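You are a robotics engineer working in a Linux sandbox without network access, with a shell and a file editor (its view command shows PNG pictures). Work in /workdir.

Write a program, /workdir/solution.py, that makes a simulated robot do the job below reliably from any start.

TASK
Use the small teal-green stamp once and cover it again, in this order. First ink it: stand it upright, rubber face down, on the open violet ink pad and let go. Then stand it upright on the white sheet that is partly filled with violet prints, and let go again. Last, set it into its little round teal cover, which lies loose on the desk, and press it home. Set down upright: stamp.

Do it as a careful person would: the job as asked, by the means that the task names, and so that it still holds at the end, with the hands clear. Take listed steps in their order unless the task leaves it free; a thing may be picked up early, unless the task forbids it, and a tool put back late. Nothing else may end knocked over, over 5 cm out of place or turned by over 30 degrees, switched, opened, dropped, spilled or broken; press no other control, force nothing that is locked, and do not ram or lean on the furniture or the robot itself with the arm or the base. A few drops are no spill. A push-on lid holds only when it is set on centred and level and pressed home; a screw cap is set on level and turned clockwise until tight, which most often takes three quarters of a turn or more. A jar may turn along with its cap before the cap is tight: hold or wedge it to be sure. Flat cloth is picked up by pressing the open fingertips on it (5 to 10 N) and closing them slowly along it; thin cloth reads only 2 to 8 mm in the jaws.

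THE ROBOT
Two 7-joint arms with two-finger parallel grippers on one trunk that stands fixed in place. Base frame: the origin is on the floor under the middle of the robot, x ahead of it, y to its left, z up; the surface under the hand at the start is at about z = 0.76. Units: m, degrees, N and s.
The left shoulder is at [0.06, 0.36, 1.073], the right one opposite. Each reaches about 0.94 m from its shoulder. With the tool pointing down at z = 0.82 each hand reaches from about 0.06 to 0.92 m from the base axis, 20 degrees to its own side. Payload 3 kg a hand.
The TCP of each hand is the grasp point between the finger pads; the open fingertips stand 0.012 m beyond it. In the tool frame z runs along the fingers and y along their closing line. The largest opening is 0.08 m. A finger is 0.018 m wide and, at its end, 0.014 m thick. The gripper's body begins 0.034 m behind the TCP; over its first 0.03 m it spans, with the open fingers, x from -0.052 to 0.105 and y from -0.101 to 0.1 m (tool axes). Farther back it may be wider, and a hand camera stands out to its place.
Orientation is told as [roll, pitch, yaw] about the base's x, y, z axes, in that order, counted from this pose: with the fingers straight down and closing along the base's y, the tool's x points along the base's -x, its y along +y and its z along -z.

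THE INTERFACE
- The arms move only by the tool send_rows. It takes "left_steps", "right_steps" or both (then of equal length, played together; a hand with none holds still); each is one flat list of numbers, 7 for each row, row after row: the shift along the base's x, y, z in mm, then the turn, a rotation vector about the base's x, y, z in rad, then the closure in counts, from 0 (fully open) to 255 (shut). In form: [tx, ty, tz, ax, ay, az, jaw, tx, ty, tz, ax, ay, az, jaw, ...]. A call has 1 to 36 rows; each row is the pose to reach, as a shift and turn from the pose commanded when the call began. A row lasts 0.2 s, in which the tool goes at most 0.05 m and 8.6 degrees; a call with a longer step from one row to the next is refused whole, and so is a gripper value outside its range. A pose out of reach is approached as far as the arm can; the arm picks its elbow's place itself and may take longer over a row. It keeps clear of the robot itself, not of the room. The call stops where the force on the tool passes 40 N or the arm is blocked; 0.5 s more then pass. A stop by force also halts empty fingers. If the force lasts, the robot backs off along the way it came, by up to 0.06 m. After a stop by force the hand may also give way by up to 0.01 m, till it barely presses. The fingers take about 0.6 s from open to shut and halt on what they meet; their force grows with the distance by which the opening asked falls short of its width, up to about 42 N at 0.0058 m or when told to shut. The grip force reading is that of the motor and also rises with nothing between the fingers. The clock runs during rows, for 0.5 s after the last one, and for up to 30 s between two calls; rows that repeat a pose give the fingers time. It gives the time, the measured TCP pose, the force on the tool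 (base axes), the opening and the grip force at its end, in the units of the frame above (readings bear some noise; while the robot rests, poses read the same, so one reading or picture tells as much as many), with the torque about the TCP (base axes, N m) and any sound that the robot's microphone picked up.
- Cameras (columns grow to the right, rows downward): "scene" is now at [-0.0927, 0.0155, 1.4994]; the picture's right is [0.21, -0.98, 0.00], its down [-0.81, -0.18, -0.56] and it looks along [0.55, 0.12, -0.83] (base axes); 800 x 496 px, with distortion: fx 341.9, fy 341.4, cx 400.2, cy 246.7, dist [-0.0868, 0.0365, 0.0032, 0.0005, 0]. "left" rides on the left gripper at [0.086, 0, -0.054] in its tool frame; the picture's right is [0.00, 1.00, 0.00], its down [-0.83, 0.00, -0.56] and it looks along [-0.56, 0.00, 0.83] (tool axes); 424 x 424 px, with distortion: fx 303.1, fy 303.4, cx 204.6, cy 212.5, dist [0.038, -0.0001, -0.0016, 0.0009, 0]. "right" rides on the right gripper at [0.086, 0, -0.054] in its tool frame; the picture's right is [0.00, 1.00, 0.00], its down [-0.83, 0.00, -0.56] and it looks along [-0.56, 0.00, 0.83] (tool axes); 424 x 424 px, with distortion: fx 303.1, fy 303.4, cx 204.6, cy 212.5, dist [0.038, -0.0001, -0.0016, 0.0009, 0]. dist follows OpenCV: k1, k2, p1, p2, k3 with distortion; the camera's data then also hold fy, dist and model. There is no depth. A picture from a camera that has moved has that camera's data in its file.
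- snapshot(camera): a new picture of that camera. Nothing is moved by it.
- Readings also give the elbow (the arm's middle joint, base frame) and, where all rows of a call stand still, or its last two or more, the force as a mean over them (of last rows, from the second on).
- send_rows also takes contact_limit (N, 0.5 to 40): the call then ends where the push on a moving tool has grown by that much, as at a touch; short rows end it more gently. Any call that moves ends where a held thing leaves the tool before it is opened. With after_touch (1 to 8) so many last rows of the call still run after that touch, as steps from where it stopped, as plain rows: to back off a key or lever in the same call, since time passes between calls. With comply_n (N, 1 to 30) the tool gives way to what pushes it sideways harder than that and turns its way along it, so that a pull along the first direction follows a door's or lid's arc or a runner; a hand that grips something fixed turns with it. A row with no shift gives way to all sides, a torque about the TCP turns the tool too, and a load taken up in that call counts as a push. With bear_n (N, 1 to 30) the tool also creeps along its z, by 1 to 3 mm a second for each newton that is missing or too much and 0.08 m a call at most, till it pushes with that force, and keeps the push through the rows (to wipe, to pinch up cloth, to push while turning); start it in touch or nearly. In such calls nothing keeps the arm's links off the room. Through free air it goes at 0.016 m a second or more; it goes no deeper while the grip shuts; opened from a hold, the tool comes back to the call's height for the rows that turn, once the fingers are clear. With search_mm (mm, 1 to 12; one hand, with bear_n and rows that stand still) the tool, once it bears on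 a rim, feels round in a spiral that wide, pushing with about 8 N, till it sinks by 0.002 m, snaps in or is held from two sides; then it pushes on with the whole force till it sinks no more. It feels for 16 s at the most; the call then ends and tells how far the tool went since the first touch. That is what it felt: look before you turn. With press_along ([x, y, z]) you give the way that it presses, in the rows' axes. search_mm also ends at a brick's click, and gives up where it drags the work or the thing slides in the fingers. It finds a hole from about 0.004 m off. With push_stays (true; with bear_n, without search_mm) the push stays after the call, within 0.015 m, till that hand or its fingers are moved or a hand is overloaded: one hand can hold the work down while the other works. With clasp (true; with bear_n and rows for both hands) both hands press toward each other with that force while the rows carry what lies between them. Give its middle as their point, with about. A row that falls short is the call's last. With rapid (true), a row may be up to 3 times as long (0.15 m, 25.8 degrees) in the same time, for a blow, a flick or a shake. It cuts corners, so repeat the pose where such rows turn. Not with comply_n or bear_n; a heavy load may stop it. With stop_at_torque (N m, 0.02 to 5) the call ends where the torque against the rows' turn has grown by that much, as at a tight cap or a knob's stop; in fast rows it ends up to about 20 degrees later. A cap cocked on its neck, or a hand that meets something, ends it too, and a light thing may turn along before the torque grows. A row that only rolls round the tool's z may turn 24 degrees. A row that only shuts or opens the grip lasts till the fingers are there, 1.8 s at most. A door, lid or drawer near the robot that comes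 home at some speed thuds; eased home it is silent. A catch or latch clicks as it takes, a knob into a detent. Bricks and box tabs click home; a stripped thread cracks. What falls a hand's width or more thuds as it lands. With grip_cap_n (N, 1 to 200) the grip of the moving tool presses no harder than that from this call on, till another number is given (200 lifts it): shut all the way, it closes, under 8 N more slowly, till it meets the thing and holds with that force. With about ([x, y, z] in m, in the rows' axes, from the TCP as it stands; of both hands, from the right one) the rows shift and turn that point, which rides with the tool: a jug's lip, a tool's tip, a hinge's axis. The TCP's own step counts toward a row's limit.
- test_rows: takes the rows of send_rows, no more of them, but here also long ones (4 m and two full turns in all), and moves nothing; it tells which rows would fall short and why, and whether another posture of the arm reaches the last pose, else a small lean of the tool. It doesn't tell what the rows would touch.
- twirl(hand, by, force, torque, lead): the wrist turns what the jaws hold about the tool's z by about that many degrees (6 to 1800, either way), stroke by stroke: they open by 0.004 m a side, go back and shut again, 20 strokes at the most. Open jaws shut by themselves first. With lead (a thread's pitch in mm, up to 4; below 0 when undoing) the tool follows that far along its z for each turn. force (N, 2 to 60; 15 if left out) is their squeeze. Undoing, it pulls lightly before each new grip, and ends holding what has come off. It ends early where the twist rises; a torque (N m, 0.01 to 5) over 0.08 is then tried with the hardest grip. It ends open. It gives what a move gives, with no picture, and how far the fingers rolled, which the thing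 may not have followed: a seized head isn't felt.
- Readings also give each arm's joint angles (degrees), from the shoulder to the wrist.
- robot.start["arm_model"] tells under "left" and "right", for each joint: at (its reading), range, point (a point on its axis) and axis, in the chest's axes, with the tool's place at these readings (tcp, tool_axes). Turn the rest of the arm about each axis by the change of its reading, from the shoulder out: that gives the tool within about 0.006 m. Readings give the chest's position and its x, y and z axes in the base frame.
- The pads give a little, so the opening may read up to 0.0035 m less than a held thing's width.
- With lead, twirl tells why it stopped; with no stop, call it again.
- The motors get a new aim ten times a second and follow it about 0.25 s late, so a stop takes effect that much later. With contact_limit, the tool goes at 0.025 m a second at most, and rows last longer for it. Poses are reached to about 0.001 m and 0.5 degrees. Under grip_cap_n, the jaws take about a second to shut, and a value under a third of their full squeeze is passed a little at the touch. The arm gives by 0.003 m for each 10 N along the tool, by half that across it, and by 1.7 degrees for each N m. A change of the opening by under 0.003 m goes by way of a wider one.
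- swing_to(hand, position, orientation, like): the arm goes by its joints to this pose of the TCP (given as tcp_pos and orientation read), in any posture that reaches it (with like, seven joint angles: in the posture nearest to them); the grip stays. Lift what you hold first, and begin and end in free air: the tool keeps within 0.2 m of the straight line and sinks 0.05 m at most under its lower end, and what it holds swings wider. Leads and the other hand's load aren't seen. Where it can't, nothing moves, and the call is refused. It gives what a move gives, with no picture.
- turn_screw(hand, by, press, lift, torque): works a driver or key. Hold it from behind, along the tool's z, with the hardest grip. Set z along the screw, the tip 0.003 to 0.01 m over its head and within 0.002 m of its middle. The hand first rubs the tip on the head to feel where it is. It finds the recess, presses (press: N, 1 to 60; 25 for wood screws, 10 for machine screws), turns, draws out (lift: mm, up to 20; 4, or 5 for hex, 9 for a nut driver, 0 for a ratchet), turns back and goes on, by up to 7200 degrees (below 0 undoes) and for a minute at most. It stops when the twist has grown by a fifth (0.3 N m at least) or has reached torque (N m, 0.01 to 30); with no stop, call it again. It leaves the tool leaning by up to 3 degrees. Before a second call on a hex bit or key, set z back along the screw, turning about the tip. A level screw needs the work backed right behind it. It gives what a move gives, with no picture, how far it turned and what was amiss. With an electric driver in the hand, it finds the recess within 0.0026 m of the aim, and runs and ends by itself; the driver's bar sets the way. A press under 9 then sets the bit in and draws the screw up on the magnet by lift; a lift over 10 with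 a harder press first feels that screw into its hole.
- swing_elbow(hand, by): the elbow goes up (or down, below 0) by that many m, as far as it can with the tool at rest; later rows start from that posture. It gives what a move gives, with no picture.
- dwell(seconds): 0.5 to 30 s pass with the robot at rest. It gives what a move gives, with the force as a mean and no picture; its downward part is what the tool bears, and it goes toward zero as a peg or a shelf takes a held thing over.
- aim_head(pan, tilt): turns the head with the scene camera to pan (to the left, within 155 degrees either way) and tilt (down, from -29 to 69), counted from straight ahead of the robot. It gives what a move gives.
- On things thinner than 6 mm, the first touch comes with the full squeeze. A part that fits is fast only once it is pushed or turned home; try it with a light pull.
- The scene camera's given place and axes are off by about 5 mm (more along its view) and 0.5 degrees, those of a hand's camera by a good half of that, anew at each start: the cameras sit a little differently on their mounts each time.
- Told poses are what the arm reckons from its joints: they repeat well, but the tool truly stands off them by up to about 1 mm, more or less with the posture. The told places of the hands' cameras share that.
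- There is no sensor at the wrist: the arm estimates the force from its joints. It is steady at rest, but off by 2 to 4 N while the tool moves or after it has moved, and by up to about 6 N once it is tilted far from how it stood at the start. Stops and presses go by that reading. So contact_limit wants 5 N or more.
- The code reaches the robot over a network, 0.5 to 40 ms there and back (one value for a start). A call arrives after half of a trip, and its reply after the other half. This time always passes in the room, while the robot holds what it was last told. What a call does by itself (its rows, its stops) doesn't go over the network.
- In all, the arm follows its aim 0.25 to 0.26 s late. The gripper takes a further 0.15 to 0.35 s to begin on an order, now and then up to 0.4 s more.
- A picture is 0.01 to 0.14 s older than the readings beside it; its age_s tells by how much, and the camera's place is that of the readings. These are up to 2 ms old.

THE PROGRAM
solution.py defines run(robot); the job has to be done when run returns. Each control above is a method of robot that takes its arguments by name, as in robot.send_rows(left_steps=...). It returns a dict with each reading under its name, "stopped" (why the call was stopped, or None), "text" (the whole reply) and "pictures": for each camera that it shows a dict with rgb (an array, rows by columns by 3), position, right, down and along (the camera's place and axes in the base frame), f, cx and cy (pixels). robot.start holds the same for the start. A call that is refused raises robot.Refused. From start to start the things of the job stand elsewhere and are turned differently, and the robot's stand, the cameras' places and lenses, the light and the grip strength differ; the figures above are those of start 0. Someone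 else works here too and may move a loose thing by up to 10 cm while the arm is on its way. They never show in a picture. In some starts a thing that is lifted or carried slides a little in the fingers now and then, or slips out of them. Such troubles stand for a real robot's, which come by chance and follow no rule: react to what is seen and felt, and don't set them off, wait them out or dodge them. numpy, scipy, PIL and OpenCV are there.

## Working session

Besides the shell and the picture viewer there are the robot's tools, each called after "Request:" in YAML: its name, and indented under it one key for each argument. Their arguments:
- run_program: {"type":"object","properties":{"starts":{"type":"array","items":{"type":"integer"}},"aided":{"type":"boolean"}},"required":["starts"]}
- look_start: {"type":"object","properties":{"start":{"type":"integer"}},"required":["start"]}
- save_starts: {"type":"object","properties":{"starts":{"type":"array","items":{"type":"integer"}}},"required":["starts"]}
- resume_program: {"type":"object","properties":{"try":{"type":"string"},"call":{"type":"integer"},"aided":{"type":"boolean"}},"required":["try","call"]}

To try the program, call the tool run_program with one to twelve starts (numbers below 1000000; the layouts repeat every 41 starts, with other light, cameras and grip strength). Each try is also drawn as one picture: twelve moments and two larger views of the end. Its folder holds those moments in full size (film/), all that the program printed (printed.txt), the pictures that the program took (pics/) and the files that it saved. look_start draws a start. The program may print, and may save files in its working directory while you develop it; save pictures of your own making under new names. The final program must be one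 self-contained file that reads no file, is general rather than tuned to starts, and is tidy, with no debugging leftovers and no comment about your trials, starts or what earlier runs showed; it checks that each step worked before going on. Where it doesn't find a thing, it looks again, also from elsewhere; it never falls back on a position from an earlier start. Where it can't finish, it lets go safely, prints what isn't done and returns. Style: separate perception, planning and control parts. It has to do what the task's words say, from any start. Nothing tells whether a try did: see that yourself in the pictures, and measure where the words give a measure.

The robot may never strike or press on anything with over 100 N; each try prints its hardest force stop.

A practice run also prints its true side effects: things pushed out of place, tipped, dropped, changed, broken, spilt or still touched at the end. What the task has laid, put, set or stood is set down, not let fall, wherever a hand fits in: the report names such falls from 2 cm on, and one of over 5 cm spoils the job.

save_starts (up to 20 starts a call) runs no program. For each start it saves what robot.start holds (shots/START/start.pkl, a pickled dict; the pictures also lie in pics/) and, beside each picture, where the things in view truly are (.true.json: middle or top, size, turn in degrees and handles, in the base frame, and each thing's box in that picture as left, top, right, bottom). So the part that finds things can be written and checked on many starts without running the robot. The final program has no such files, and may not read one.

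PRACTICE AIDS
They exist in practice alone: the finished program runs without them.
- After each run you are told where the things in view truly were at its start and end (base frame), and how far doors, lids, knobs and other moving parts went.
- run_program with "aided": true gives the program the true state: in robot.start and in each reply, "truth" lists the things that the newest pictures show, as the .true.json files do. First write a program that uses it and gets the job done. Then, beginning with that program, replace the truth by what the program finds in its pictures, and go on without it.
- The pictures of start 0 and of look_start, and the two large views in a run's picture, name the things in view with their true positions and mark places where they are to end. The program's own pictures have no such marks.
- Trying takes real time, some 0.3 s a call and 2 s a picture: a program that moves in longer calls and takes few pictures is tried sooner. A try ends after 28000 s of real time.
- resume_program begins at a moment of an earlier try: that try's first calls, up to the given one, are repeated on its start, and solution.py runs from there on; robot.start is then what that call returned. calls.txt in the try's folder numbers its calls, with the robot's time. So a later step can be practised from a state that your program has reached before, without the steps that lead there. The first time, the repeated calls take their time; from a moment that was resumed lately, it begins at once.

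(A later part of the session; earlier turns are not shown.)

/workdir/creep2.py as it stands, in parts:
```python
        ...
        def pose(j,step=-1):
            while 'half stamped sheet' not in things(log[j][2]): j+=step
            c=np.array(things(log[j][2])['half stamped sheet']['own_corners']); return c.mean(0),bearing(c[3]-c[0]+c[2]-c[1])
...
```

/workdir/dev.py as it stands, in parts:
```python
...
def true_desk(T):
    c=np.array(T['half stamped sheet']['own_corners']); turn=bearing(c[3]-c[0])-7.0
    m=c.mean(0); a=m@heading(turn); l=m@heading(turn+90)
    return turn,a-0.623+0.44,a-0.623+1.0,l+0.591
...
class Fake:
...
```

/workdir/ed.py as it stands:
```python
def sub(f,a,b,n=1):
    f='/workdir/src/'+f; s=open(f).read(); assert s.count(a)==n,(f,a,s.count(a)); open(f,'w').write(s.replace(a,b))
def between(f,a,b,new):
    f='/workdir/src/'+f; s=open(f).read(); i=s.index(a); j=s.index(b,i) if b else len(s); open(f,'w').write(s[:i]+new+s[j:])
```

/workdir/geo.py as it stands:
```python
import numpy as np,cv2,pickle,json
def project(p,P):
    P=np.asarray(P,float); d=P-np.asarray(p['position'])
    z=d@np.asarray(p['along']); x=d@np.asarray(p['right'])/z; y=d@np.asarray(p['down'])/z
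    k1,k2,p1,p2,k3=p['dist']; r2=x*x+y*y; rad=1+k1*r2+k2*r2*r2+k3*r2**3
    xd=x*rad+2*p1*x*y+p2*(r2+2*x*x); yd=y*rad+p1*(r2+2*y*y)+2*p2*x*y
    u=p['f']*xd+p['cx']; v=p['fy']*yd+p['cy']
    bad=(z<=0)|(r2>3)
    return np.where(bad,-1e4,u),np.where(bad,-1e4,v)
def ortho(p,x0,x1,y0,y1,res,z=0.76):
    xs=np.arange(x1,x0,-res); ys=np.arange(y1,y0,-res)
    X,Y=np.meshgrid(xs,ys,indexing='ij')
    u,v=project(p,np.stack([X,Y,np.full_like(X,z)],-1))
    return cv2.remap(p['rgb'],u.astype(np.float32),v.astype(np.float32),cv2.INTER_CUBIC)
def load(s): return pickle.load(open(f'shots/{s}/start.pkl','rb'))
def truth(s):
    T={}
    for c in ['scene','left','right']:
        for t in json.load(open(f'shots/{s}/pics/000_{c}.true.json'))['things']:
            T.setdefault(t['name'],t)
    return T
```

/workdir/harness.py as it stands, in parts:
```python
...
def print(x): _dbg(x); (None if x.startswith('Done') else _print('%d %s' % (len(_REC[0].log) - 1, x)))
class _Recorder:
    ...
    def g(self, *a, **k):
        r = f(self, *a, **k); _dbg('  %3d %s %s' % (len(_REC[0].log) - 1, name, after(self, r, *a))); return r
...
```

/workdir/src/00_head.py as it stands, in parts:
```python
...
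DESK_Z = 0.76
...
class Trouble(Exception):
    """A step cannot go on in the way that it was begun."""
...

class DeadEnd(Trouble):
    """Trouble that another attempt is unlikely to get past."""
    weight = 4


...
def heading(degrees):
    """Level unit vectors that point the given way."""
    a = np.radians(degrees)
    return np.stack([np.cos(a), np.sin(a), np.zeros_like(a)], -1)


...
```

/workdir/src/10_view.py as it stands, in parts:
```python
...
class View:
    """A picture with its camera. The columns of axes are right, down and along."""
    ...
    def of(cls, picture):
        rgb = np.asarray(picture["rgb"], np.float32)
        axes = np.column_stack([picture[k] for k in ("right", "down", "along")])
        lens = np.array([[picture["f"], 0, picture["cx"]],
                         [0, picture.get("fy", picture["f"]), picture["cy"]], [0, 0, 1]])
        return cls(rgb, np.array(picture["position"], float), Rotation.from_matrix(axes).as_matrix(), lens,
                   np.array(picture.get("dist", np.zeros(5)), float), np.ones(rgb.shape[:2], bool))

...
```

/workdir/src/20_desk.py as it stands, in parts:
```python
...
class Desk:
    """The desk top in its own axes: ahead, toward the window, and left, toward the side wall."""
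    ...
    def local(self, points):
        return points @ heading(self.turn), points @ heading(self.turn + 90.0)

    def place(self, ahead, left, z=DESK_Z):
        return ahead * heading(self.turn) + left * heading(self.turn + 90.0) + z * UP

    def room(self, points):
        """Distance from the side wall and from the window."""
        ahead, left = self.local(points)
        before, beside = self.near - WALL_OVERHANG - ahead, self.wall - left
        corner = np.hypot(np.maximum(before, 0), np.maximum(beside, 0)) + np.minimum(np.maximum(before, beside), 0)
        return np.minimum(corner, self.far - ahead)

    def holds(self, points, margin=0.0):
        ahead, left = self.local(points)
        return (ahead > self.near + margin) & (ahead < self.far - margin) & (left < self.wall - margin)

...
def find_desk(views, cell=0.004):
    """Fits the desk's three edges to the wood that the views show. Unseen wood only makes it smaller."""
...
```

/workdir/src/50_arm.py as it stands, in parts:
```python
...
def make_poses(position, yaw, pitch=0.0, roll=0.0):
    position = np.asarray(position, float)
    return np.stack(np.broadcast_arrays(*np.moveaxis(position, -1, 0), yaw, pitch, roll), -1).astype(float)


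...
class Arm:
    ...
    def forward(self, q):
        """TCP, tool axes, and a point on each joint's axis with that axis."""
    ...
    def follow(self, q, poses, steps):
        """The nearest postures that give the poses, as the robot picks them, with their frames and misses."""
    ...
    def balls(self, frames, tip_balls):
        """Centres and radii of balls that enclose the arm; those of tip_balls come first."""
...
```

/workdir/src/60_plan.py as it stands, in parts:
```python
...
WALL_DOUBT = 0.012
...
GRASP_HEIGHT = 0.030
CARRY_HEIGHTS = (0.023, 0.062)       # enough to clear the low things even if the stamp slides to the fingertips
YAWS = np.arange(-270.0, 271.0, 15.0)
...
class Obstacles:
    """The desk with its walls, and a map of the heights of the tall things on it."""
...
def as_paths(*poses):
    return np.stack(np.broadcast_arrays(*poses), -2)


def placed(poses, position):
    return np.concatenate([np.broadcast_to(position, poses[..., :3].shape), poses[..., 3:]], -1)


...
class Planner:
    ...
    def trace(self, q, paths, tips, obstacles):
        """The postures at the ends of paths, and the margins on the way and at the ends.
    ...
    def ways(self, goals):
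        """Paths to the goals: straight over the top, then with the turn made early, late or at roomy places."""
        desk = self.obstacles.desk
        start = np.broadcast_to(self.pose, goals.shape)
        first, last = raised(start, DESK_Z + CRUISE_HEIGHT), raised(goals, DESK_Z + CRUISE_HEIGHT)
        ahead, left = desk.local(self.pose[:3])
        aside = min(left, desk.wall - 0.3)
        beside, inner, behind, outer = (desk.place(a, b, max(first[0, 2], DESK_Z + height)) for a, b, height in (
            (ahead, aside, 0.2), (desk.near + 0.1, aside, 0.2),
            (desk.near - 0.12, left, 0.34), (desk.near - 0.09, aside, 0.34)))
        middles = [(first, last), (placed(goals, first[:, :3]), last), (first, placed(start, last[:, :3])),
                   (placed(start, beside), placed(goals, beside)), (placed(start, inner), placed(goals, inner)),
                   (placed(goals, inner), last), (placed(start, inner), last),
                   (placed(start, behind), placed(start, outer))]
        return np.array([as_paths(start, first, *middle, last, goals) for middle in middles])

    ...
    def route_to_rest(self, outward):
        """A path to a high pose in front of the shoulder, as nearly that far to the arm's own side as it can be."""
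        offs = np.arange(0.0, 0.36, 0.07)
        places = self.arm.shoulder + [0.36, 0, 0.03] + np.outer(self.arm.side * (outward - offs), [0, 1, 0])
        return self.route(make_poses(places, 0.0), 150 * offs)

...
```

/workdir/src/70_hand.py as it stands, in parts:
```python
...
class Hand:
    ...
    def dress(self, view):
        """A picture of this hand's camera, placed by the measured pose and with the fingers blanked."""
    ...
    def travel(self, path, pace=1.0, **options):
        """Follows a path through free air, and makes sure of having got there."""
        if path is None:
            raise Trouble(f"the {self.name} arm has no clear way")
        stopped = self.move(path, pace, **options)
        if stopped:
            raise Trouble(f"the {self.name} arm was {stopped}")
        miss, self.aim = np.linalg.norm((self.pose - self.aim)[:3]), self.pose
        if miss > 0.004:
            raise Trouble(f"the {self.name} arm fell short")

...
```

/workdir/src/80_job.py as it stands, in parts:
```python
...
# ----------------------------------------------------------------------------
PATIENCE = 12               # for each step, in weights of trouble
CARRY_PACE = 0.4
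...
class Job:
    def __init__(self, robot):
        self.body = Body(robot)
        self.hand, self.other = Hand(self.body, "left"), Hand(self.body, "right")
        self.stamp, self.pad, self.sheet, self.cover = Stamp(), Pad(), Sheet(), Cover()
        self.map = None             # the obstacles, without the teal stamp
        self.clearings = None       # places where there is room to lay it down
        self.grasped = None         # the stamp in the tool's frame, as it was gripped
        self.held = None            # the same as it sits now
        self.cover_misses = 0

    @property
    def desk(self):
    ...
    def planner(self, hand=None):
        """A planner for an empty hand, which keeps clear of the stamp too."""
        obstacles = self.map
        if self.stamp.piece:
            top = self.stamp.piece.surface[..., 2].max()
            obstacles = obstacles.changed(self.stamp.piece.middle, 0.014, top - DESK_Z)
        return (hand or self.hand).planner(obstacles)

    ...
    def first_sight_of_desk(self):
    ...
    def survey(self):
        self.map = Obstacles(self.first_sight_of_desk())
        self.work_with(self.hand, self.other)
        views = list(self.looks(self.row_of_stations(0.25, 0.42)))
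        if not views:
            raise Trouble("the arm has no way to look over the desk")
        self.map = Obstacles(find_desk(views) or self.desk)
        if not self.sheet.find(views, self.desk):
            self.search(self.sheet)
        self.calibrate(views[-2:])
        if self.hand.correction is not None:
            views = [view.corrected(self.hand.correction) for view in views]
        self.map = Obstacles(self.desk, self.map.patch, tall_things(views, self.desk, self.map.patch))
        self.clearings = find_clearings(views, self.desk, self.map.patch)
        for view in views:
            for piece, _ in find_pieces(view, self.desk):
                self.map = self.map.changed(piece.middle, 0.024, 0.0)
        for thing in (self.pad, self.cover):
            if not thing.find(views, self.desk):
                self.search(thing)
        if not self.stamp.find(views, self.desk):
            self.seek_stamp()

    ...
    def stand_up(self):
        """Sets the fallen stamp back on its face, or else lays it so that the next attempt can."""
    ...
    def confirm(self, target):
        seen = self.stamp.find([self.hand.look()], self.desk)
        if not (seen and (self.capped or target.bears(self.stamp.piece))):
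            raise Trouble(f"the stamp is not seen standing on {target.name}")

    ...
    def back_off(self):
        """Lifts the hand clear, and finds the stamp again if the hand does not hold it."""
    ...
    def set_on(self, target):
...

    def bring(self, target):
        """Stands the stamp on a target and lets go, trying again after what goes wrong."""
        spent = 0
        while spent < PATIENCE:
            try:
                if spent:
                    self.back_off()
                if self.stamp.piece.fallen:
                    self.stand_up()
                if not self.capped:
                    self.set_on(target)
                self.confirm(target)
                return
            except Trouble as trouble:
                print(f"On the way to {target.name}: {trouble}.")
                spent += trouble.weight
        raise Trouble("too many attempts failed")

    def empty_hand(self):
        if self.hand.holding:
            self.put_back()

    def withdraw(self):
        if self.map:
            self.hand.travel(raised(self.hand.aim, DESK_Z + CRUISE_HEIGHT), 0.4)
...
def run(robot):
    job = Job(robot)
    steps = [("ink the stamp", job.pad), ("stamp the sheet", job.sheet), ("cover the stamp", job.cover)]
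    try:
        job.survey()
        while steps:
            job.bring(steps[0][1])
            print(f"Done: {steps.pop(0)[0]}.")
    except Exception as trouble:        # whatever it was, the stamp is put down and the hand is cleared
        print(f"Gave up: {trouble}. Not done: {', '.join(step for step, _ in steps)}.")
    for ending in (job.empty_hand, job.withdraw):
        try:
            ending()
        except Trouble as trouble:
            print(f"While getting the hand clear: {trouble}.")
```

```bash
cd /workdir && cat > t37.py <<'E'
from dev import *
import sys
from t4 import go
for s in map(int,sys.argv[1:]):
    d=load(s); T=truth(s); true=Desk(*true_desk(T))
    job=Job(Fake(d)); 
    pictures=d['pictures']
    views = [View.of(pictures["scene"])] + [h.dress(View.of(pictures[h.name])) for h in (job.hand, job.other)]
    desk=find_desk(views)
    job.map=Obstacles(desk); P=job.planner(); PT=job.hand.planner(Obstacles(true))
    q=P.joints[None]; c,rad=P.arm.balls(P.arm.forward(q),P.fingers); g=true.room(c[0])-rad; j=g.argmin()
    r=P.route_to_rest(-0.14)
    if r is None: out='NO ROUTE'
    else:
        PT.margins=lambda q,frames,tips,ob: (true.room(PT.arm.balls(frames,tips)[0])-PT.arm.balls(frames,tips)[1]).min(1)
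        m=P.trace(P.joints,r[None],P.fingers,P.obstacles)[1][0]
        # true gap along the way
        qq=P.joints[None].copy(); gs=[]
        for a,b in zip(r[:-1],r[1:]):
            for t in np.linspace(0,1,12)[1:]:
                qq,fr,_=P.arm.follow(qq,(a+t*(b-a))[None],4); c2,_=P.arm.balls(fr,P.fingers); gs.append((true.room(c2[0])-rad).min())
        out='margin %d truegap %d endgap %d end y %.2f'%(1000*m,1000*min(gs),1000*gs[-1],r[-1,1])
    if r is None or min(gs)<0.03: print(s,'start gap %d ball %d'%(1000*g[j],j-len(g)),'desk err turn %.1f near %d wall %d'%(desk.turn-true.turn,1000*(desk.place(desk.near,desk.wall)-true.place(true.near,true.wall))@heading(true.turn),1000*(desk.place(desk.near,desk.wall)-true.place(true.near,true.wall))@heading(true.turn+90)),out)
E
(python t37.py $(seq 0 29) > o1.txt & python t37.py $(seq 30 59) > o2.txt; wait); cat o1.txt o2.txt
```

```text
1 start gap 5 ball -29 desk err turn -0.2 near 9 wall -2 margin 31 truegap 6 endgap 73 end y 0.22
2 start gap 14 ball -27 desk err turn 0.0 near 3 wall -3 margin 30 truegap 14 endgap 173 end y 0.22
3 start gap 9 ball -27 desk err turn -0.6 near 4 wall -2 margin 31 truegap 9 endgap 353 end y 0.22
5 start gap 9 ball -29 desk err turn 0.0 near 0 wall -3 margin 27 truegap 8 endgap 180 end y 0.22
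10 start gap 23 ball -29 desk err turn 0.0 near 0 wall 16 margin 36 truegap 24 endgap 73 end y 0.22
12 start gap 15 ball -29 desk err turn 0.0 near 3 wall 2 margin 31 truegap 15 endgap 123 end y 0.22
16 start gap 11 ball -29 desk err turn -0.5 near 0 wall 5 margin 29 truegap 11 endgap 123 end y 0.22
17 start gap 17 ball -8 desk err turn -0.2 near 7 wall 7 NO ROUTE
18 start gap 19 ball -29 desk err turn -0.5 near 3 wall 1 margin 33 truegap 19 endgap 123 end y 0.22
21 start gap 13 ball -29 desk err turn 0.0 near 5 wall -1 margin 26 truegap 14 endgap 123 end y 0.22
25 start gap 18 ball -27 desk err turn 0.0 near 7 wall -1 margin 30 truegap 19 endgap 124 end y 0.22
38 start gap 16 ball -29 desk err turn 0.5 near 3 wall 2 margin 32 truegap 16 endgap 173 end y 0.22
40 start gap 26 ball -27 desk err turn 0.0 near -4 wall -1 margin 36 truegap 26 endgap 123 end y 0.22
41 start gap 23 ball -29 desk err turn 0.5 near 2 wall 0 margin 40 truegap 23 endgap 73 end y 0.22
44 start gap 9 ball -27 desk err turn 0.0 near 1 wall -2 margin 31 truegap 10 endgap 376 end y 0.22
53 start gap 16 ball -29 desk err turn 0.0 near 3 wall -5 margin 30 truegap 16 endgap 123 end y 0.22
59 start gap 2 ball -8 desk err turn 0.5 near 9 wall -10 margin 8 truegap 2 endgap 123 end y 0.22
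```

```bash
cd /workdir && cat > t38.py <<'E'
from dev import *
import sys
for s in map(int,sys.argv[1:]):
    d=load(s); T=truth(s); true=Desk(*true_desk(T))
    job=Job(Fake(d)); pictures=d['pictures']
    views = [View.of(pictures["scene"])] + [h.dress(View.of(pictures[h.name])) for h in (job.hand, job.other)]
    desk=find_desk(views); job.map=Obstacles(desk); P=job.planner()
    f=lambda p:np.array([true.local(p)[0]-true.near,true.wall-true.local(p)[1],p[2]])
    fr=P.arm.forward(P.joints[None]); print(s,'turn',true.turn,'pose',P.pose,'local',f(P.pose[:3]),'elbow',f(fr[2][0][3]),'wrist',f(fr[2][0][5]),'shoulder',f(P.arm.shoulder))
    offs = np.arange(0.0, 0.36, 0.07)
    places = P.arm.shoulder + [0.36, 0, 0.03] + np.outer(P.arm.side * (-0.14 - offs), [0, 1, 0])
    W=P.ways(make_poses(places,0.0))
    for w in W: print(np.round(1000*P.trace(P.joints,w,P.fingers,P.obstacles)[1]))
E
python t38.py 17 59; ls shots/17 shots/17/pics
```

```text
17 turn -0.04237485122434581 pose [0.29  0.711 0.981 0.1   0.    0.   ] local [-0.151 -0.261  0.981] elbow [-0.379  0.091  1.4  ] wrist [-0.199 -0.187  1.188] shoulder [-0.381  0.09   1.073]
[-36. -28. -22. -15.  -9.  -9.]
[-36. -28. -22. -15. -10.  -9.]
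[-36. -28. -21. -15.  -9.  -9.]
[-9000. -9000. -9000. -9000. -9000. -9000.]
[-82. -82. -82. -82. -82. -82.]
[-82. -82. -82. -82. -82. -82.]
[-82. -82. -82. -82. -82. -82.]
[-19. -19. -19. -19. -19. -19.]
59 turn -0.04237485122434581 pose [0.313 0.695 1.012 0.    0.    0.   ] local [-0.128 -0.245  1.012] elbow [-0.39   0.105  1.399] wrist [-0.18  -0.174  1.219] shoulder [-0.381  0.09   1.073]
[-41. -34. -25. -21. -18. -15.]
[-41. -34. -25. -21. -18. -15.]
[-41. -34. -25. -21. -18. -15.]
[8. 8. 8. 8. 8. 8.]
[-85. -85. -85. -85. -85. -85.]
[-85. -85. -85. -85. -85. -85.]
[-85. -85. -85. -85. -85. -85.]
[-13. -13. -13. -13. -13. -13.]
shots/17:
pics
start.pkl

shots/17/pics:
000_left.json
000_left.png
000_left.true.json
000_right.json
000_right.png
000_right.true.json
000_scene.json
000_scene.png
000_scene.true.json
```

```bash
cd /workdir && cat > t39.py <<'E'
from dev import *
import sys
for s in map(int,sys.argv[1:]):
    d=load(s); T=truth(s); true=Desk(*true_desk(T))
    job=Job(Fake(d)); pictures=d['pictures']
    views = [View.of(pictures["scene"])] + [h.dress(View.of(pictures[h.name])) for h in (job.hand, job.other)]
    desk=find_desk(views); job.map=Obstacles(desk); P=job.planner()
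    ahead,left=desk.local(P.pose[:3]); aside=min(left,desk.wall-0.3)
    if left<desk.wall-0.1: continue
    goal=make_poses(P.arm.shoulder + [0.36, -0.21, 0.03],0.0)
    print(s,'ahead %.2f left %.2f'%(ahead-desk.near,left-desk.wall))
    for h in (0.2,0.34):
      out=[]
      for b in (0.12,0.15,0.18,0.21):
        for o in (0.09,0.13,0.17):
            z=max(P.pose[2],DESK_Z+h)
            path=as_paths(P.pose,placed(P.pose,desk.place(desk.near-b,left,z)),placed(P.pose,desk.place(desk.near-o,aside,z)),goal)
            out.append(P.trace(P.joints,path[None],P.fingers,P.obstacles)[1][0])
      print('   ',h,np.round(1000*np.maximum(out,-0.099)).astype(int))
E
python t39.py $(seq 0 59)
```

```text
3 ahead 0.08 left -0.10
    0.2 [-99 -99 -99 -99 -99 -99 -99 -99 -99 -99 -99 -99]
    0.34 [-99 -99 -99 -99 -99 -99 -99 -99 -99 -99 -99 -99]
17 ahead -0.16 left 0.25
    0.2 [-18 -18 -99  -3 -99 -99  -3 -99 -99 -99 -99 -99]
    0.34 [-19 -19 -19  -3   5   5  11  16  16  21  21  21]
44 ahead 0.08 left -0.10
    0.2 [-99 -99 -99 -99 -99 -99 -99 -99 -99 -99 -99 -99]
    0.34 [-99 -99 -99 -99 -99 -99 -99 -99 -99 -99 -99 -99]
59 ahead -0.13 left 0.26
    0.2 [-13  -8  -8   2  10 -99  13   4 -99   6 -99 -99]
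    0.34 [-13  -8  -8   2   7   7  13  13  13  16  16  16]
```

```bash
cd /workdir && python - <<'E'
from ed import *
sub('60_plan.py','''(desk.near - 0.12, left, 0.34), (desk.near - 0.09, aside, 0.34)))''','''(desk.near - 0.20, left, 0.34), (desk.near - 0.16, aside, 0.34)))''')
sub('60_plan.py','''CARRY_HEIGHTS = (0.023, 0.062)       # enough to clear the low things even if the stamp slides to the fingertips''',
'''CARRY_HEIGHTS = (0.028, 0.062)      # the stamp clears the low things even when it has slid down in the fingers''')
E
(python t37.py $(seq 0 29) > o1.txt & python t37.py $(seq 30 59) > o2.txt; wait); cat o1.txt o2.txt | grep "^17\|^59\|NO"; cat t21.py | head -50
```

```text
17 start gap 17 ball -8 desk err turn -0.2 near 7 wall 7 margin 19 truegap 17 endgap 123 end y 0.22
59 start gap 2 ball -8 desk err turn 0.5 near 9 wall -10 margin 17 truegap 2 endgap 123 end y 0.22
from t4 import *
rng=np.random.default_rng(int(sys.argv[1])); res=[]
for s in map(int,sys.argv[2:]):
    d,T,desk,ob,arm,q,pose=setup(s); _,_,_,_,rarm,rq,rpose=setup(s,'right')
    foot=lambda n:np.array([*T[n]['centre'][:2],.76])
    G=ob.patch.places()[::6,::6].reshape(-1,3); G=G[desk.holds(G,0.06)&(desk.local(G)[0]<desk.near+0.3)&(desk.local(G)[1]>desk.wall-0.85)]
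    for n,t in T.items():
        if n==ST or 'size' not in t or max(t['size'])>0.4: continue
        G=G[apart(G,np.array(t['centre']))>0.035+0.5*max(t['size'][:2])]
    P=Planner(arm,q,pose,0.05,ob); go(P,P.route_to_view(desk.place(desk.near+0.25,desk.wall-0.5),0.42)); q0,p0=P.joints,P.pose
    R=Planner(rarm,rq,rpose,0.05,ob); go(R,R.route_to_rest(0.14))
    pts=[foot(ST),foot(PA),foot(SH)-0.075*heading(desk.turn+15),foot(CO)]; out=''
    for k in range(6):
        i=k%3; m=pts[i]+rng.random()*(pts[i+1]-pts[i])+0.035*heading(rng.random()*360)
        if not desk.holds(m,0.015) or ob.to_tall_things(m)<0.02: continue
        st=lying(Piece(STAMP,m,UP),m,rng.random()*360)
        P.joints,P.pose=q0,p0; P.obstacles=ob; r=P.route_to_view(m,0.26,32,60)
        if r is not None: go(P,r)
        P.obstacles=R.obstacles=ob.changed(m,0.014,0.026); t0=time.time()
        for h,f in (('L',lambda:P.righting(st,ob)),('l',lambda:P.relaying(st,G,ob)),('R',lambda:R.righting(st,ob)),('r',lambda:R.relaying(st,G,ob))):
            c=f()
            if c: break
        res.append(h if c else 'N')
        if h!='L': out+=' | %s'%('NONE(%.2f w%.2f t%.2f)'%(apart(m,arm.shoulder),desk.wall-desk.local(m)[1],ob.to_tall_things(m)) if c is None else '%s%d c%d d%.2f %.0fs'%(h,c.hold.grasp[4],c.cost,apart(c.goal,m),time.time()-t0))
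    if out: print(s,out,flush=True)
print({k:res.count(k) for k in 'LlRrN'})
```

```bash
cd /workdir && sed -i 's/^    P=Planner(arm,q,pose,0.05,ob); go(P,P.route_to_view/    P=Planner(arm,q,pose,0.05,ob); go(P,P.route_to_rest(-0.14)); go(P,P.route_to_view/' t21.py && (python t21.py 1 $(seq 0 20) > o1.txt 2>&1 & python t21.py 2 $(seq 21 40) > o2.txt 2>&1; wait); cat o1.txt o2.txt | grep "NONE\|{\|Error" | cut -c1-200
```

```text
4  | l0 c65 d0.02 2s | NONE(0.89 w0.41 t0.11) | l0 c66 d0.02 2s | l0 c47 d0.02 2s
{'L': 78, 'l': 41, 'R': 2, 'r': 1, 'N': 1}
{'L': 88, 'l': 30, 'R': 0, 'r': 1, 'N': 0}
```

```bash
cd /workdir && python - <<'E'
from ed import *
sub('00_head.py','''class DeadEnd(Trouble):''','''class Blocked(Trouble):
    """The arm has met something where it had reckoned with free air."""
    weight = 2


class DeadEnd(Trouble):''')
sub('20_desk.py','''    def holds(self, points, margin=0.0):''','''    def cramped(self, by):
        """The same with the walls that much closer."""
        return Desk(self.turn, self.near - by, self.far - by, self.wall - by)

    def holds(self, points, margin=0.0):''')
sub('70_hand.py','''            raise Trouble(f"the {self.name} arm was {stopped}")''','''            raise (Blocked if "blocked" in stopped else Trouble)(f"the {self.name} arm was {stopped}")''')
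sub('80_job.py','''        self.cover_misses = 0
''','''        self.cover_misses = 0
        self.troubles = 0           # what has gone wrong in the present step, in weights of trouble
''')
sub('80_job.py','''PATIENCE = 12               # for each step, in weights of trouble''','''PATIENCE = 12               # the weight of trouble at which a step is given up''')
sub('80_job.py','''        self.map = Obstacles(self.first_sight_of_desk())
''','''        self.map = self.map or Obstacles(self.first_sight_of_desk())
''')
between('80_job.py','    def bring(self, target):','    def empty_hand(self):','''    def bring(self, target):
        """Stands the stamp on a target and lets go, from whatever state an earlier attempt has left."""
        if self.troubles:
            self.back_off()
        if self.stamp.piece.fallen:
            self.stand_up()
        if not self.capped:
            self.set_on(target)
        self.confirm(target)

    def persist(self, name, step):
        """Does a step, and tries again after what goes wrong."""
        self.troubles = 0
        while self.troubles < PATIENCE:
            try:
                return step()
            except Trouble as trouble:
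                print(f"Trying to {name}: {trouble}.")
                self.troubles += trouble.weight
                if isinstance(trouble, Blocked):
                    self.map = Obstacles(self.desk.cramped(WALL_DOUBT), self.map.patch, self.map.heights)
        raise Trouble("too many attempts failed")

''')
between('80_job.py','    steps = [("ink the stamp"','    except Exception as trouble:','''    steps = [("look over the desk", job.survey),
             ("ink the stamp", lambda: job.bring(job.pad)),
             ("stamp the sheet", lambda: job.bring(job.sheet)),
             ("cover the stamp", lambda: job.bring(job.cover))]
    try:
        while steps:
            job.persist(*steps[0])
            print(f"Done: {steps.pop(0)[0]}.")
''')
sub('80_job.py',"''', '''.join".replace("'''","'")+"(step for step, _ in steps)","', '.join(name for name, _ in steps)") if False else None
sub('80_job.py',"join(step for step, _ in steps)","join(name for name, _ in steps)")
E
./build.sh; cat summ.py
```

```text
1968 solution.py
import sys,glob,pickle,numpy as np,re
from dev import things
for d in sorted(sum([glob.glob('runs/'+a+'*') for a in sys.argv[1:]],[]),key=lambda d:(d[5:8],int(d.split('start')[1]))):
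    t=open(d+'/debug.txt').read()
    plans=re.findall(r'plan_carry (\w)\w+ pitch (-?\d+)>(-?\d+).* z (\S+) cost (\d+)',t)
    print(d[5:],'done',t.count('Done:'),'snap',t.count('snap'),'thud',t.count('thud'),' '.join('%s%s%s/c%s'%(h,p,'' if p==q else '>'+q,c) for h,p,q,z,c in plans))
```

Request:
run_program:
  starts: [41,17,59,22,6,24,10,34,11,3,26,4]
  aided: true

```text
start 41: the program ran to its end; ended at 174 s after 93 calls; force stops 0; side effects: none; picture: runs/032_start41/film.png
truly, at the start (base frame, m): teal smile stamp middle [0.795, 0.075, 0.78], turned -137.0 degrees; violet ink pad middle [0.493, 0.129, 0.766], turned -41.0 degrees; half stamped sheet middle [0.623, -0.191, 0.76], its own corners [[0.463, -0.105, 0.76], [0.489, -0.314, 0.76], [0.784, -0.277, 0.76], [0.758, -0.069, 0.761]], 100% lying open; cover of the teal stamp middle [0.561, 0.018, 0.763], turned 39.0 degrees; lid of the violet ink pad middle [0.7, 0.2, 0.766], turned -90.0 degrees; pink wink stamp middle [0.638, -0.065, 0.782], turned -50.0 degrees; cream heart stamp middle [0.671, -0.059, 0.782], turned -100.0 degrees; cover of the pink stamp middle [0.638, -0.065, 0.763], turned -50.0 degrees; cover of the cream stamp middle [0.671, -0.059, 0.763], turned -100.0 degrees
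truly, at the end (base frame, m): teal smile stamp middle [0.562, 0.018, 0.782], turned -152.0 degrees; violet ink pad middle [0.493, 0.128, 0.766], turned -41.0 degrees; half stamped sheet middle [0.62, -0.189, 0.76], its own corners [[0.462, -0.099, 0.76], [0.483, -0.308, 0.76], [0.778, -0.279, 0.76], [0.758, -0.07, 0.761]], 100% lying open; cover of the teal stamp middle [0.562, 0.018, 0.763], turned 39.0 degrees; lid of the red ink pad middle [0.54, -0.73, 0.77], turned -86.0 degrees; red ink pad middle [0.54, -0.728, 0.766], turned -86.0 degrees; lid of the violet ink pad middle [0.7, 0.2, 0.766], turned -90.0 degrees
65 Trying to cover the stamp: the left arm was stopped in row 7 (left hand): the held thing left the tool; the commanded pose is now the measured one.
93 calls, pictures 28, cpu 16

start 17: the program ran to its end; ended at 153 s after 82 calls; force stops 0; side effects: none; picture: runs/032_start17/film.png
truly, at the start (base frame, m): teal smile stamp middle [0.591, 0.332, 0.78], turned -90.0 degrees; violet ink pad middle [0.489, 0.193, 0.766], turned 52.0 degrees; half stamped sheet middle [0.623, -0.141, 0.76], its own corners [[0.463, -0.055, 0.76], [0.489, -0.264, 0.76], [0.784, -0.227, 0.76], [0.758, -0.019, 0.761]], 100% lying open; cover of the teal stamp middle [0.59, 0.173, 0.763], turned -72.0 degrees; pink wink stamp middle [0.638, -0.015, 0.782], turned -50.0 degrees; cream heart stamp middle [0.671, -0.009, 0.782], turned -100.0 degrees; cover of the pink stamp middle [0.638, -0.015, 0.763], turned -50.0 degrees; cover of the cream stamp middle [0.671, -0.009, 0.763], turned -100.0 degrees
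truly, at the end (base frame, m): teal smile stamp middle [0.589, 0.173, 0.782], turned -120.0 degrees; violet ink pad middle [0.49, 0.193, 0.766], turned 52.0 degrees; half stamped sheet middle [0.62, -0.141, 0.76], its own corners [[0.459, -0.056, 0.76], [0.486, -0.264, 0.76], [0.781, -0.225, 0.76], [0.753, -0.017, 0.761]], 100% lying open; cover of the teal stamp middle [0.589, 0.173, 0.763], turned -72.0 degrees; lid of the red ink pad middle [0.54, -0.68, 0.77], turned -86.0 degrees; red ink pad middle [0.54, -0.678, 0.766], turned -86.0 degrees; lid of the violet ink pad middle [0.7, 0.25, 0.766], turned -90.0 degrees
82 calls, pictures 25, cpu 14

start 59: the program ran to its end; ended at 184 s after 94 calls; force stops 0; side effects: none; picture: runs/032_start59/film.png
truly, at the start (base frame, m): teal smile stamp middle [0.757, 0.329, 0.78], turned -55.0 degrees; violet ink pad middle [0.564, 0.219, 0.766], turned 122.0 degrees; half stamped sheet middle [0.623, -0.141, 0.76], its own corners [[0.463, -0.055, 0.76], [0.489, -0.264, 0.76], [0.784, -0.227, 0.76], [0.758, -0.019, 0.761]], 100% lying open; cover of the teal stamp middle [0.856, 0.078, 0.763], turned -153.0 degrees; pink wink stamp middle [0.638, -0.015, 0.782], turned -50.0 degrees; cream heart stamp middle [0.671, -0.009, 0.782], turned -100.0 degrees; cover of the pink stamp middle [0.638, -0.015, 0.763], turned -50.0 degrees; cover of the cream stamp middle [0.671, -0.009, 0.763], turned -100.0 degrees
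truly, at the end (base frame, m): teal smile stamp middle [0.856, 0.078, 0.782], turned -93.0 degrees; violet ink pad middle [0.565, 0.219, 0.766], turned 122.0 degrees; half stamped sheet middle [0.621, -0.136, 0.76], its own corners [[0.464, -0.045, 0.76], [0.482, -0.254, 0.76], [0.778, -0.228, 0.76], [0.76, -0.019, 0.761]], 100% lying open; cover of the teal stamp middle [0.856, 0.078, 0.763], turned -153.0 degrees; lid of the red ink pad middle [0.54, -0.68, 0.77], turned -86.0 degrees; red ink pad middle [0.54, -0.678, 0.766], turned -86.0 degrees; lid of the violet ink pad middle [0.7, 0.25, 0.766], turned -90.0 degrees
49 Trying to stamp the sheet: the left arm was stopped in row 10 (left hand): the held thing left the tool; the commanded pose is now the measured one.
94 calls, pictures 28, cpu 16

start 22: the program ran to its end; ended at 147 s after 78 calls; force stops 0; side effects: none; picture: runs/032_start22/film.png
truly, at the start (base frame, m): teal smile stamp middle [0.58, 0.115, 0.78], turned 78.0 degrees; violet ink pad middle [0.489, 0.245, 0.766], turned 47.0 degrees; half stamped sheet middle [0.623, -0.141, 0.76], its own corners [[0.463, -0.055, 0.76], [0.489, -0.264, 0.76], [0.784, -0.227, 0.76], [0.758, -0.019, 0.761]], 100% lying open; cover of the teal stamp middle [0.704, 0.045, 0.763], turned 150.0 degrees; lid of the violet ink pad middle [0.7, 0.25, 0.766], turned -90.0 degrees; pink wink stamp middle [0.638, -0.015, 0.782], turned -50.0 degrees; cream heart stamp middle [0.671, -0.009, 0.782], turned -100.0 degrees; cover of the pink stamp middle [0.638, -0.015, 0.763], turned -50.0 degrees; cover of the cream stamp middle [0.671, -0.009, 0.763], turned -100.0 degrees
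truly, at the end (base frame, m): teal smile stamp middle [0.705, 0.045, 0.782], turned 60.0 degrees; violet ink pad middle [0.49, 0.245, 0.766], turned 47.0 degrees; half stamped sheet middle [0.627, -0.142, 0.76], its own corners [[0.466, -0.056, 0.76], [0.492, -0.264, 0.76], [0.787, -0.229, 0.76], [0.761, -0.02, 0.761]], 100% lying open; cover of the teal stamp middle [0.705, 0.045, 0.763], turned 150.0 degrees; lid of the red ink pad middle [0.54, -0.68, 0.77], turned -86.0 degrees; red ink pad middle [0.54, -0.678, 0.766], turned -86.0 degrees; lid of the violet ink pad middle [0.7, 0.25, 0.766], turned -90.0 degrees
78 calls, pictures 24, cpu 15

start 6: the program ran to its end; ended at 198 s after 107 calls; force stops 0; side effects: none; picture: runs/032_start6/film.png
truly, at the start (base frame, m): teal smile stamp middle [0.611, 0.116, 0.78], turned -67.0 degrees; violet ink pad middle [0.527, 0.05, 0.766], turned -29.0 degrees; half stamped sheet middle [0.623, -0.141, 0.76], its own corners [[0.463, -0.055, 0.76], [0.489, -0.264, 0.76], [0.784, -0.227, 0.76], [0.758, -0.019, 0.761]], 100% lying open; cover of the teal stamp middle [0.584, 0.265, 0.763], turned 173.0 degrees; lid of the violet ink pad middle [0.7, 0.25, 0.766], turned -90.0 degrees; pink wink stamp middle [0.638, -0.015, 0.782], turned -50.0 degrees; cream heart stamp middle [0.671, -0.009, 0.782], turned -100.0 degrees; cover of the pink stamp middle [0.638, -0.015, 0.763], turned -50.0 degrees; cover of the cream stamp middle [0.671, -0.009, 0.763], turned -100.0 degrees
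truly, at the end (base frame, m): teal smile stamp middle [0.584, 0.264, 0.782], turned -66.0 degrees; violet ink pad middle [0.527, 0.05, 0.766], turned -29.0 degrees; half stamped sheet middle [0.622, -0.14, 0.76], its own corners [[0.462, -0.055, 0.76], [0.488, -0.263, 0.76], [0.783, -0.226, 0.76], [0.756, -0.017, 0.761]], 100% lying open; cover of the teal stamp middle [0.584, 0.264, 0.763], turned 173.0 degrees; lid of the red ink pad middle [0.54, -0.68, 0.77], turned -86.0 degrees; red ink pad middle [0.54, -0.678, 0.766], turned -86.0 degrees; lid of the violet ink pad middle [0.7, 0.25, 0.766], turned -90.0 degrees
64 Trying to cover the stamp: the left arm was stopped in row 10 (left hand): the held thing left the tool; the commanded pose is now the measured one.
79 Trying to cover the stamp: the left arm was stopped in row 11 (left hand): the held thing left the tool; the commanded pose is now the measured one.
107 calls, pictures 32, cpu 17

start 24: the program ran to its end; ended at 207 s after 113 calls; force stops 0; side effects: none; picture: runs/032_start24/film.png
truly, at the start (base frame, m): teal smile stamp middle [0.752, 0.138, 0.78], turned -133.0 degrees; violet ink pad middle [0.577, 0.149, 0.766], turned -32.0 degrees; half stamped sheet middle [0.673, -0.191, 0.76], its own corners [[0.513, -0.105, 0.76], [0.539, -0.314, 0.76], [0.834, -0.277, 0.76], [0.808, -0.069, 0.761]], 100% lying open; cover of the teal stamp middle [0.773, 0.069, 0.763], turned 170.0 degrees; pink wink stamp middle [0.688, -0.065, 0.782], turned -50.0 degrees; cream heart stamp middle [0.721, -0.059, 0.782], turned -100.0 degrees; cover of the pink stamp middle [0.688, -0.065, 0.763], turned -50.0 degrees; cover of the cream stamp middle [0.721, -0.059,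 0.763], turned -100.0 degrees; lid of the violet ink pad middle [0.75, 0.2, 0.766], turned -90.0 degrees
truly, at the end (base frame, m): teal smile stamp middle [0.773, 0.069, 0.782], turned -128.0 degrees; violet ink pad middle [0.577, 0.149, 0.766], turned -32.0 degrees; half stamped sheet middle [0.674, -0.192, 0.76], its own corners [[0.513, -0.107, 0.76], [0.54, -0.315, 0.76], [0.835, -0.277, 0.76], [0.808, -0.068, 0.761]], 100% lying open; cover of the teal stamp middle [0.773, 0.069, 0.763], turned 170.0 degrees; lid of the red ink pad middle [0.59, -0.73, 0.77], turned -86.0 degrees; red ink pad middle [0.59, -0.728, 0.766], turned -86.0 degrees
65 Trying to cover the stamp: the left arm was stopped in row 20 (left hand): the held thing left the tool; the commanded pose is now the measured one.
68 Trying to cover the stamp: the stamp is not where it was.
87 Trying to cover the stamp: the stamp is not where it was.
113 calls, pictures 37, cpu 18

start 10: the program ran to its end; ended at 326 s after 161 calls; force stops 0; side effects: none; picture: runs/032_start10/film.png
truly, at the start (base frame, m): teal smile stamp middle [0.788, 0.086, 0.78], turned 163.0 degrees; violet ink pad middle [0.694, 0.049, 0.766], turned 99.0 degrees; half stamped sheet middle [0.623, -0.191, 0.76], its own corners [[0.463, -0.105, 0.76], [0.489, -0.314, 0.76], [0.784, -0.277, 0.76], [0.758, -0.069, 0.761]], 100% lying open; cover of the teal stamp middle [0.862, 0.072, 0.763], turned 97.0 degrees; pink wink stamp middle [0.638, -0.065, 0.782], turned -50.0 degrees; lid of the violet ink pad middle [0.7, 0.2, 0.766], turned -90.0 degrees; cover of the pink stamp middle [0.638, -0.065, 0.763], turned -50.0 degrees; cream heart stamp middle [0.671, -0.059, 0.782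], turned -100.0 degrees; cover of the cream stamp middle [0.671, -0.059, 0.763], turned -100.0 degrees
truly, at the end (base frame, m): teal smile stamp middle [0.862, 0.072, 0.782], turned 31.0 degrees; violet ink pad middle [0.695, 0.049, 0.766], turned 99.0 degrees; half stamped sheet middle [0.624, -0.19, 0.76], its own corners [[0.464, -0.103, 0.76], [0.488, -0.311, 0.76], [0.783, -0.278, 0.76], [0.76, -0.069, 0.761]], 100% lying open; cover of the teal stamp middle [0.862, 0.072, 0.763], turned 97.0 degrees; lid of the red ink pad middle [0.54, -0.73, 0.77], turned -86.0 degrees; red ink pad middle [0.54, -0.728, 0.766], turned -86.0 degrees; lid of the violet ink pad middle [0.7, 0.2, 0.766], turned -90.0 degrees
29 Trying to ink the stamp: the left arm was stopped in row 14 (left hand): the held thing left the tool; the commanded pose is now the measured one.
47 Trying to stamp the sheet: the left arm was stopped in row 15 (left hand): the held thing left the tool; the commanded pose is now the measured one.
62 Trying to stamp the sheet: the left arm was stopped in row 20 (left hand): the held thing left the tool; the commanded pose is now the measured one.
65 Trying to stamp the sheet: the stamp is not where it was.
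84 Trying to stamp the sheet: the stamp does not stand yet.
103 Trying to stamp the sheet: the stamp does not stand yet.
161 calls, pictures 45, cpu 22

start 34: the program ran to its end; ended at 274 s after 133 calls; force stops 0; side effects: none; picture: runs/032_start34/film.png
truly, at the start (base frame, m): teal smile stamp middle [0.676, 0.138, 0.78], turned -37.0 degrees; violet ink pad middle [0.552, 0.227, 0.766], turned -168.0 degrees; half stamped sheet middle [0.673, -0.141, 0.76], its own corners [[0.513, -0.055, 0.76], [0.539, -0.264, 0.76], [0.834, -0.227, 0.76], [0.808, -0.019, 0.761]], 100% lying open; cover of the teal stamp middle [0.921, 0.165, 0.763], turned -15.0 degrees; pink wink stamp middle [0.688, -0.015, 0.782], turned -50.0 degrees; cover of the pink stamp middle [0.688, -0.015, 0.763], turned -50.0 degrees; cream heart stamp middle [0.721, -0.009, 0.782], turned -100.0 degrees; cover of the cream stamp middle [0.721, -0.009, 0.763], turned -100.0 degrees; lid of the violet ink pad middle [0.75, 0.25, 0.766], turned -90.0 degrees
truly, at the end (base frame, m): teal smile stamp middle [0.921, 0.166, 0.782], turned -167.0 degrees; violet ink pad middle [0.553, 0.227, 0.766], turned -168.0 degrees; half stamped sheet middle [0.674, -0.138, 0.76], its own corners [[0.509, -0.06, 0.76], [0.546, -0.267, 0.76], [0.838, -0.215, 0.76], [0.802, -0.009, 0.761]], 100% lying open; cover of the teal stamp middle [0.921, 0.166, 0.763], turned -15.0 degrees; lid of the red ink pad middle [0.59, -0.68, 0.77], turned -86.0 degrees; red ink pad middle [0.59, -0.678, 0.766], turned -86.0 degrees
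65 Trying to cover the stamp: the left arm was stopped in row 11 (left hand): the held thing left the tool; the commanded pose is now the measured one.
87 Trying to cover the stamp: the stamp does not stand yet.
133 calls, pictures 37, cpu 20

start 11: the program ran to its end; ended at 147 s after 78 calls; force stops 0; side effects: none; picture: runs/032_start11/film.png
truly, at the start (base frame, m): teal smile stamp middle [0.612, 0.335, 0.78], turned 21.0 degrees; violet ink pad middle [0.574, 0.009, 0.766], turned 118.0 degrees; half stamped sheet middle [0.673, -0.191, 0.76], its own corners [[0.513, -0.105, 0.76], [0.539, -0.314, 0.76], [0.834, -0.277, 0.76], [0.808, -0.069, 0.761]], 100% lying open; cover of the teal stamp middle [0.825, 0.033, 0.763], turned 26.0 degrees; pink wink stamp middle [0.688, -0.065, 0.782], turned -50.0 degrees; cream heart stamp middle [0.721, -0.059, 0.782], turned -100.0 degrees; cover of the pink stamp middle [0.688, -0.065, 0.763], turned -50.0 degrees; lid of the violet ink pad middle [0.75, 0.2, 0.766], turned -90.0 degrees; cover of the cream stamp middle [0.721, -0.059, 0.763], turned -100.0 degrees
truly, at the end (base frame, m): teal smile stamp middle [0.826, 0.033, 0.782], turned -70.0 degrees; violet ink pad middle [0.574, 0.008, 0.766], turned 118.0 degrees; half stamped sheet middle [0.674, -0.193, 0.76], its own corners [[0.513, -0.108, 0.76], [0.541, -0.317, 0.76], [0.835, -0.277, 0.76], [0.807, -0.069, 0.761]], 100% lying open; cover of the teal stamp middle [0.826, 0.033, 0.763], turned 26.0 degrees; lid of the red ink pad middle [0.59, -0.73, 0.77], turned -86.0 degrees; red ink pad middle [0.59, -0.728, 0.766], turned -86.0 degrees
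78 calls, pictures 24, cpu 16

start 3: the program ran to its end; ended at 219 s after 108 calls; force stops 0; side effects: none; picture: runs/032_start3/film.png
truly, at the start (base frame, m): teal smile stamp middle [0.217, 0.698, 0.78], turned 28.0 degrees; violet ink pad middle [0.551, 0.643, 0.766], turned -59.0 degrees; half stamped sheet middle [0.576, 0.377, 0.76], its own corners [[0.402, 0.324, 0.76], [0.567, 0.195, 0.76], [0.75, 0.429, 0.76], [0.584, 0.558, 0.761]], 100% lying open; cover of the teal stamp middle [0.695, 0.637, 0.763], turned -75.0 degrees; lid of the violet ink pad middle [0.353, 0.707, 0.766], turned -45.0 degrees
truly, at the end (base frame, m): teal smile stamp middle [0.695, 0.638, 0.782], turned 20.0 degrees; violet ink pad middle [0.552, 0.643, 0.766], turned -59.0 degrees; half stamped sheet middle [0.576, 0.376, 0.76], its own corners [[0.402, 0.322, 0.76], [0.569, 0.194, 0.76], [0.75, 0.43, 0.76], [0.583, 0.557, 0.761]], 100% lying open; cover of the teal stamp middle [0.695, 0.638, 0.763], turned -75.0 degrees; pink wink stamp middle [0.497, 0.476, 0.782], turned -5.0 degrees; cover of the pink stamp middle [0.497, 0.476, 0.763], turned -5.0 degrees; cream heart stamp middle [0.516, 0.504, 0.782], turned -55.0 degrees
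23 Trying to ink the stamp: the stamp is not where it was.
38 Trying to ink the stamp: the left arm was stopped in row 12 (left hand): the held thing left the tool; the commanded pose is now the measured one.
41 Trying to ink the stamp: the stamp is not where it was.
108 calls, pictures 33, cpu 21

start 26: the program ran to its end; ended at 166 s after 88 calls; force stops 0; side effects: none; picture: runs/032_start26/film.png
truly, at the start (base frame, m): teal smile stamp middle [0.624, 0.191, 0.78], turned 104.0 degrees; violet ink pad middle [0.582, 0.056, 0.766], turned 157.0 degrees; half stamped sheet middle [0.673, -0.141, 0.76], its own corners [[0.513, -0.055, 0.76], [0.539, -0.264, 0.76], [0.834, -0.227, 0.76], [0.808, -0.019, 0.761]], 100% lying open; cover of the teal stamp middle [0.89, -0.133, 0.763], turned 140.0 degrees; lid of the violet ink pad middle [0.75, 0.25, 0.766], turned -90.0 degrees; pink wink stamp middle [0.688, -0.015, 0.782], turned -50.0 degrees; cover of the pink stamp middle [0.688, -0.015, 0.763], turned -50.0 degrees; cream heart stamp middle [0.721, -0.009, 0.782], turned -100.0 degrees; cover of the cream stamp middle [0.721, -0.009, 0.763], turned -100.0 degrees
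truly, at the end (base frame, m): teal smile stamp middle [0.89, -0.133, 0.782], turned 89.0 degrees; violet ink pad middle [0.583, 0.055, 0.766], turned 157.0 degrees; half stamped sheet middle [0.671, -0.139, 0.76], its own corners [[0.512, -0.051, 0.76], [0.535, -0.26, 0.76], [0.83, -0.227, 0.76], [0.807, -0.019, 0.761]], 100% lying open; cover of the teal stamp middle [0.89, -0.133, 0.763], turned 140.0 degrees
88 calls, pictures 28, cpu 18

start 4: the program ran to its end; ended at 156 s after 79 calls; force stops 0; side effects: none; picture: runs/032_start4/film.png
truly, at the start (base frame, m): teal smile stamp middle [0.681, 0.254, 0.78], turned -93.0 degrees; violet ink pad middle [0.797, 0.135, 0.766], turned -143.0 degrees; half stamped sheet middle [0.723, -0.141, 0.76], its own corners [[0.563, -0.055, 0.76], [0.589, -0.264, 0.76], [0.884, -0.227, 0.76], [0.858, -0.019, 0.761]], 100% lying open; cover of the teal stamp middle [0.902, 0.107, 0.763], turned 124.0 degrees; pink wink stamp middle [0.738, -0.015, 0.782], turned -50.0 degrees; cream heart stamp middle [0.771, -0.009, 0.782], turned -100.0 degrees; cover of the pink stamp middle [0.738, -0.015, 0.763], turned -50.0 degrees; cover of the cream stamp middle [0.771, -0.009, 0.763], turned -100.0 degrees; lid of the violet ink pad middle [0.8, 0.25, 0.766], turned -90.0 degrees
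truly, at the end (base frame, m): teal smile stamp middle [0.902, 0.107, 0.782], turned -154.0 degrees; violet ink pad middle [0.798, 0.134, 0.766], turned -143.0 degrees; half stamped sheet middle [0.723, -0.141, 0.76], its own corners [[0.563, -0.055, 0.76], [0.589, -0.264, 0.76], [0.884, -0.227, 0.76], [0.858, -0.019, 0.761]], 100% lying open; cover of the teal stamp middle [0.902, 0.107, 0.763], turned 125.0 degrees; lid of the red ink pad middle [0.64, -0.68, 0.77], turned -86.0 degrees; red ink pad middle [0.64, -0.678, 0.766], turned -86.0 degrees
79 calls, pictures 24, cpu 15
```

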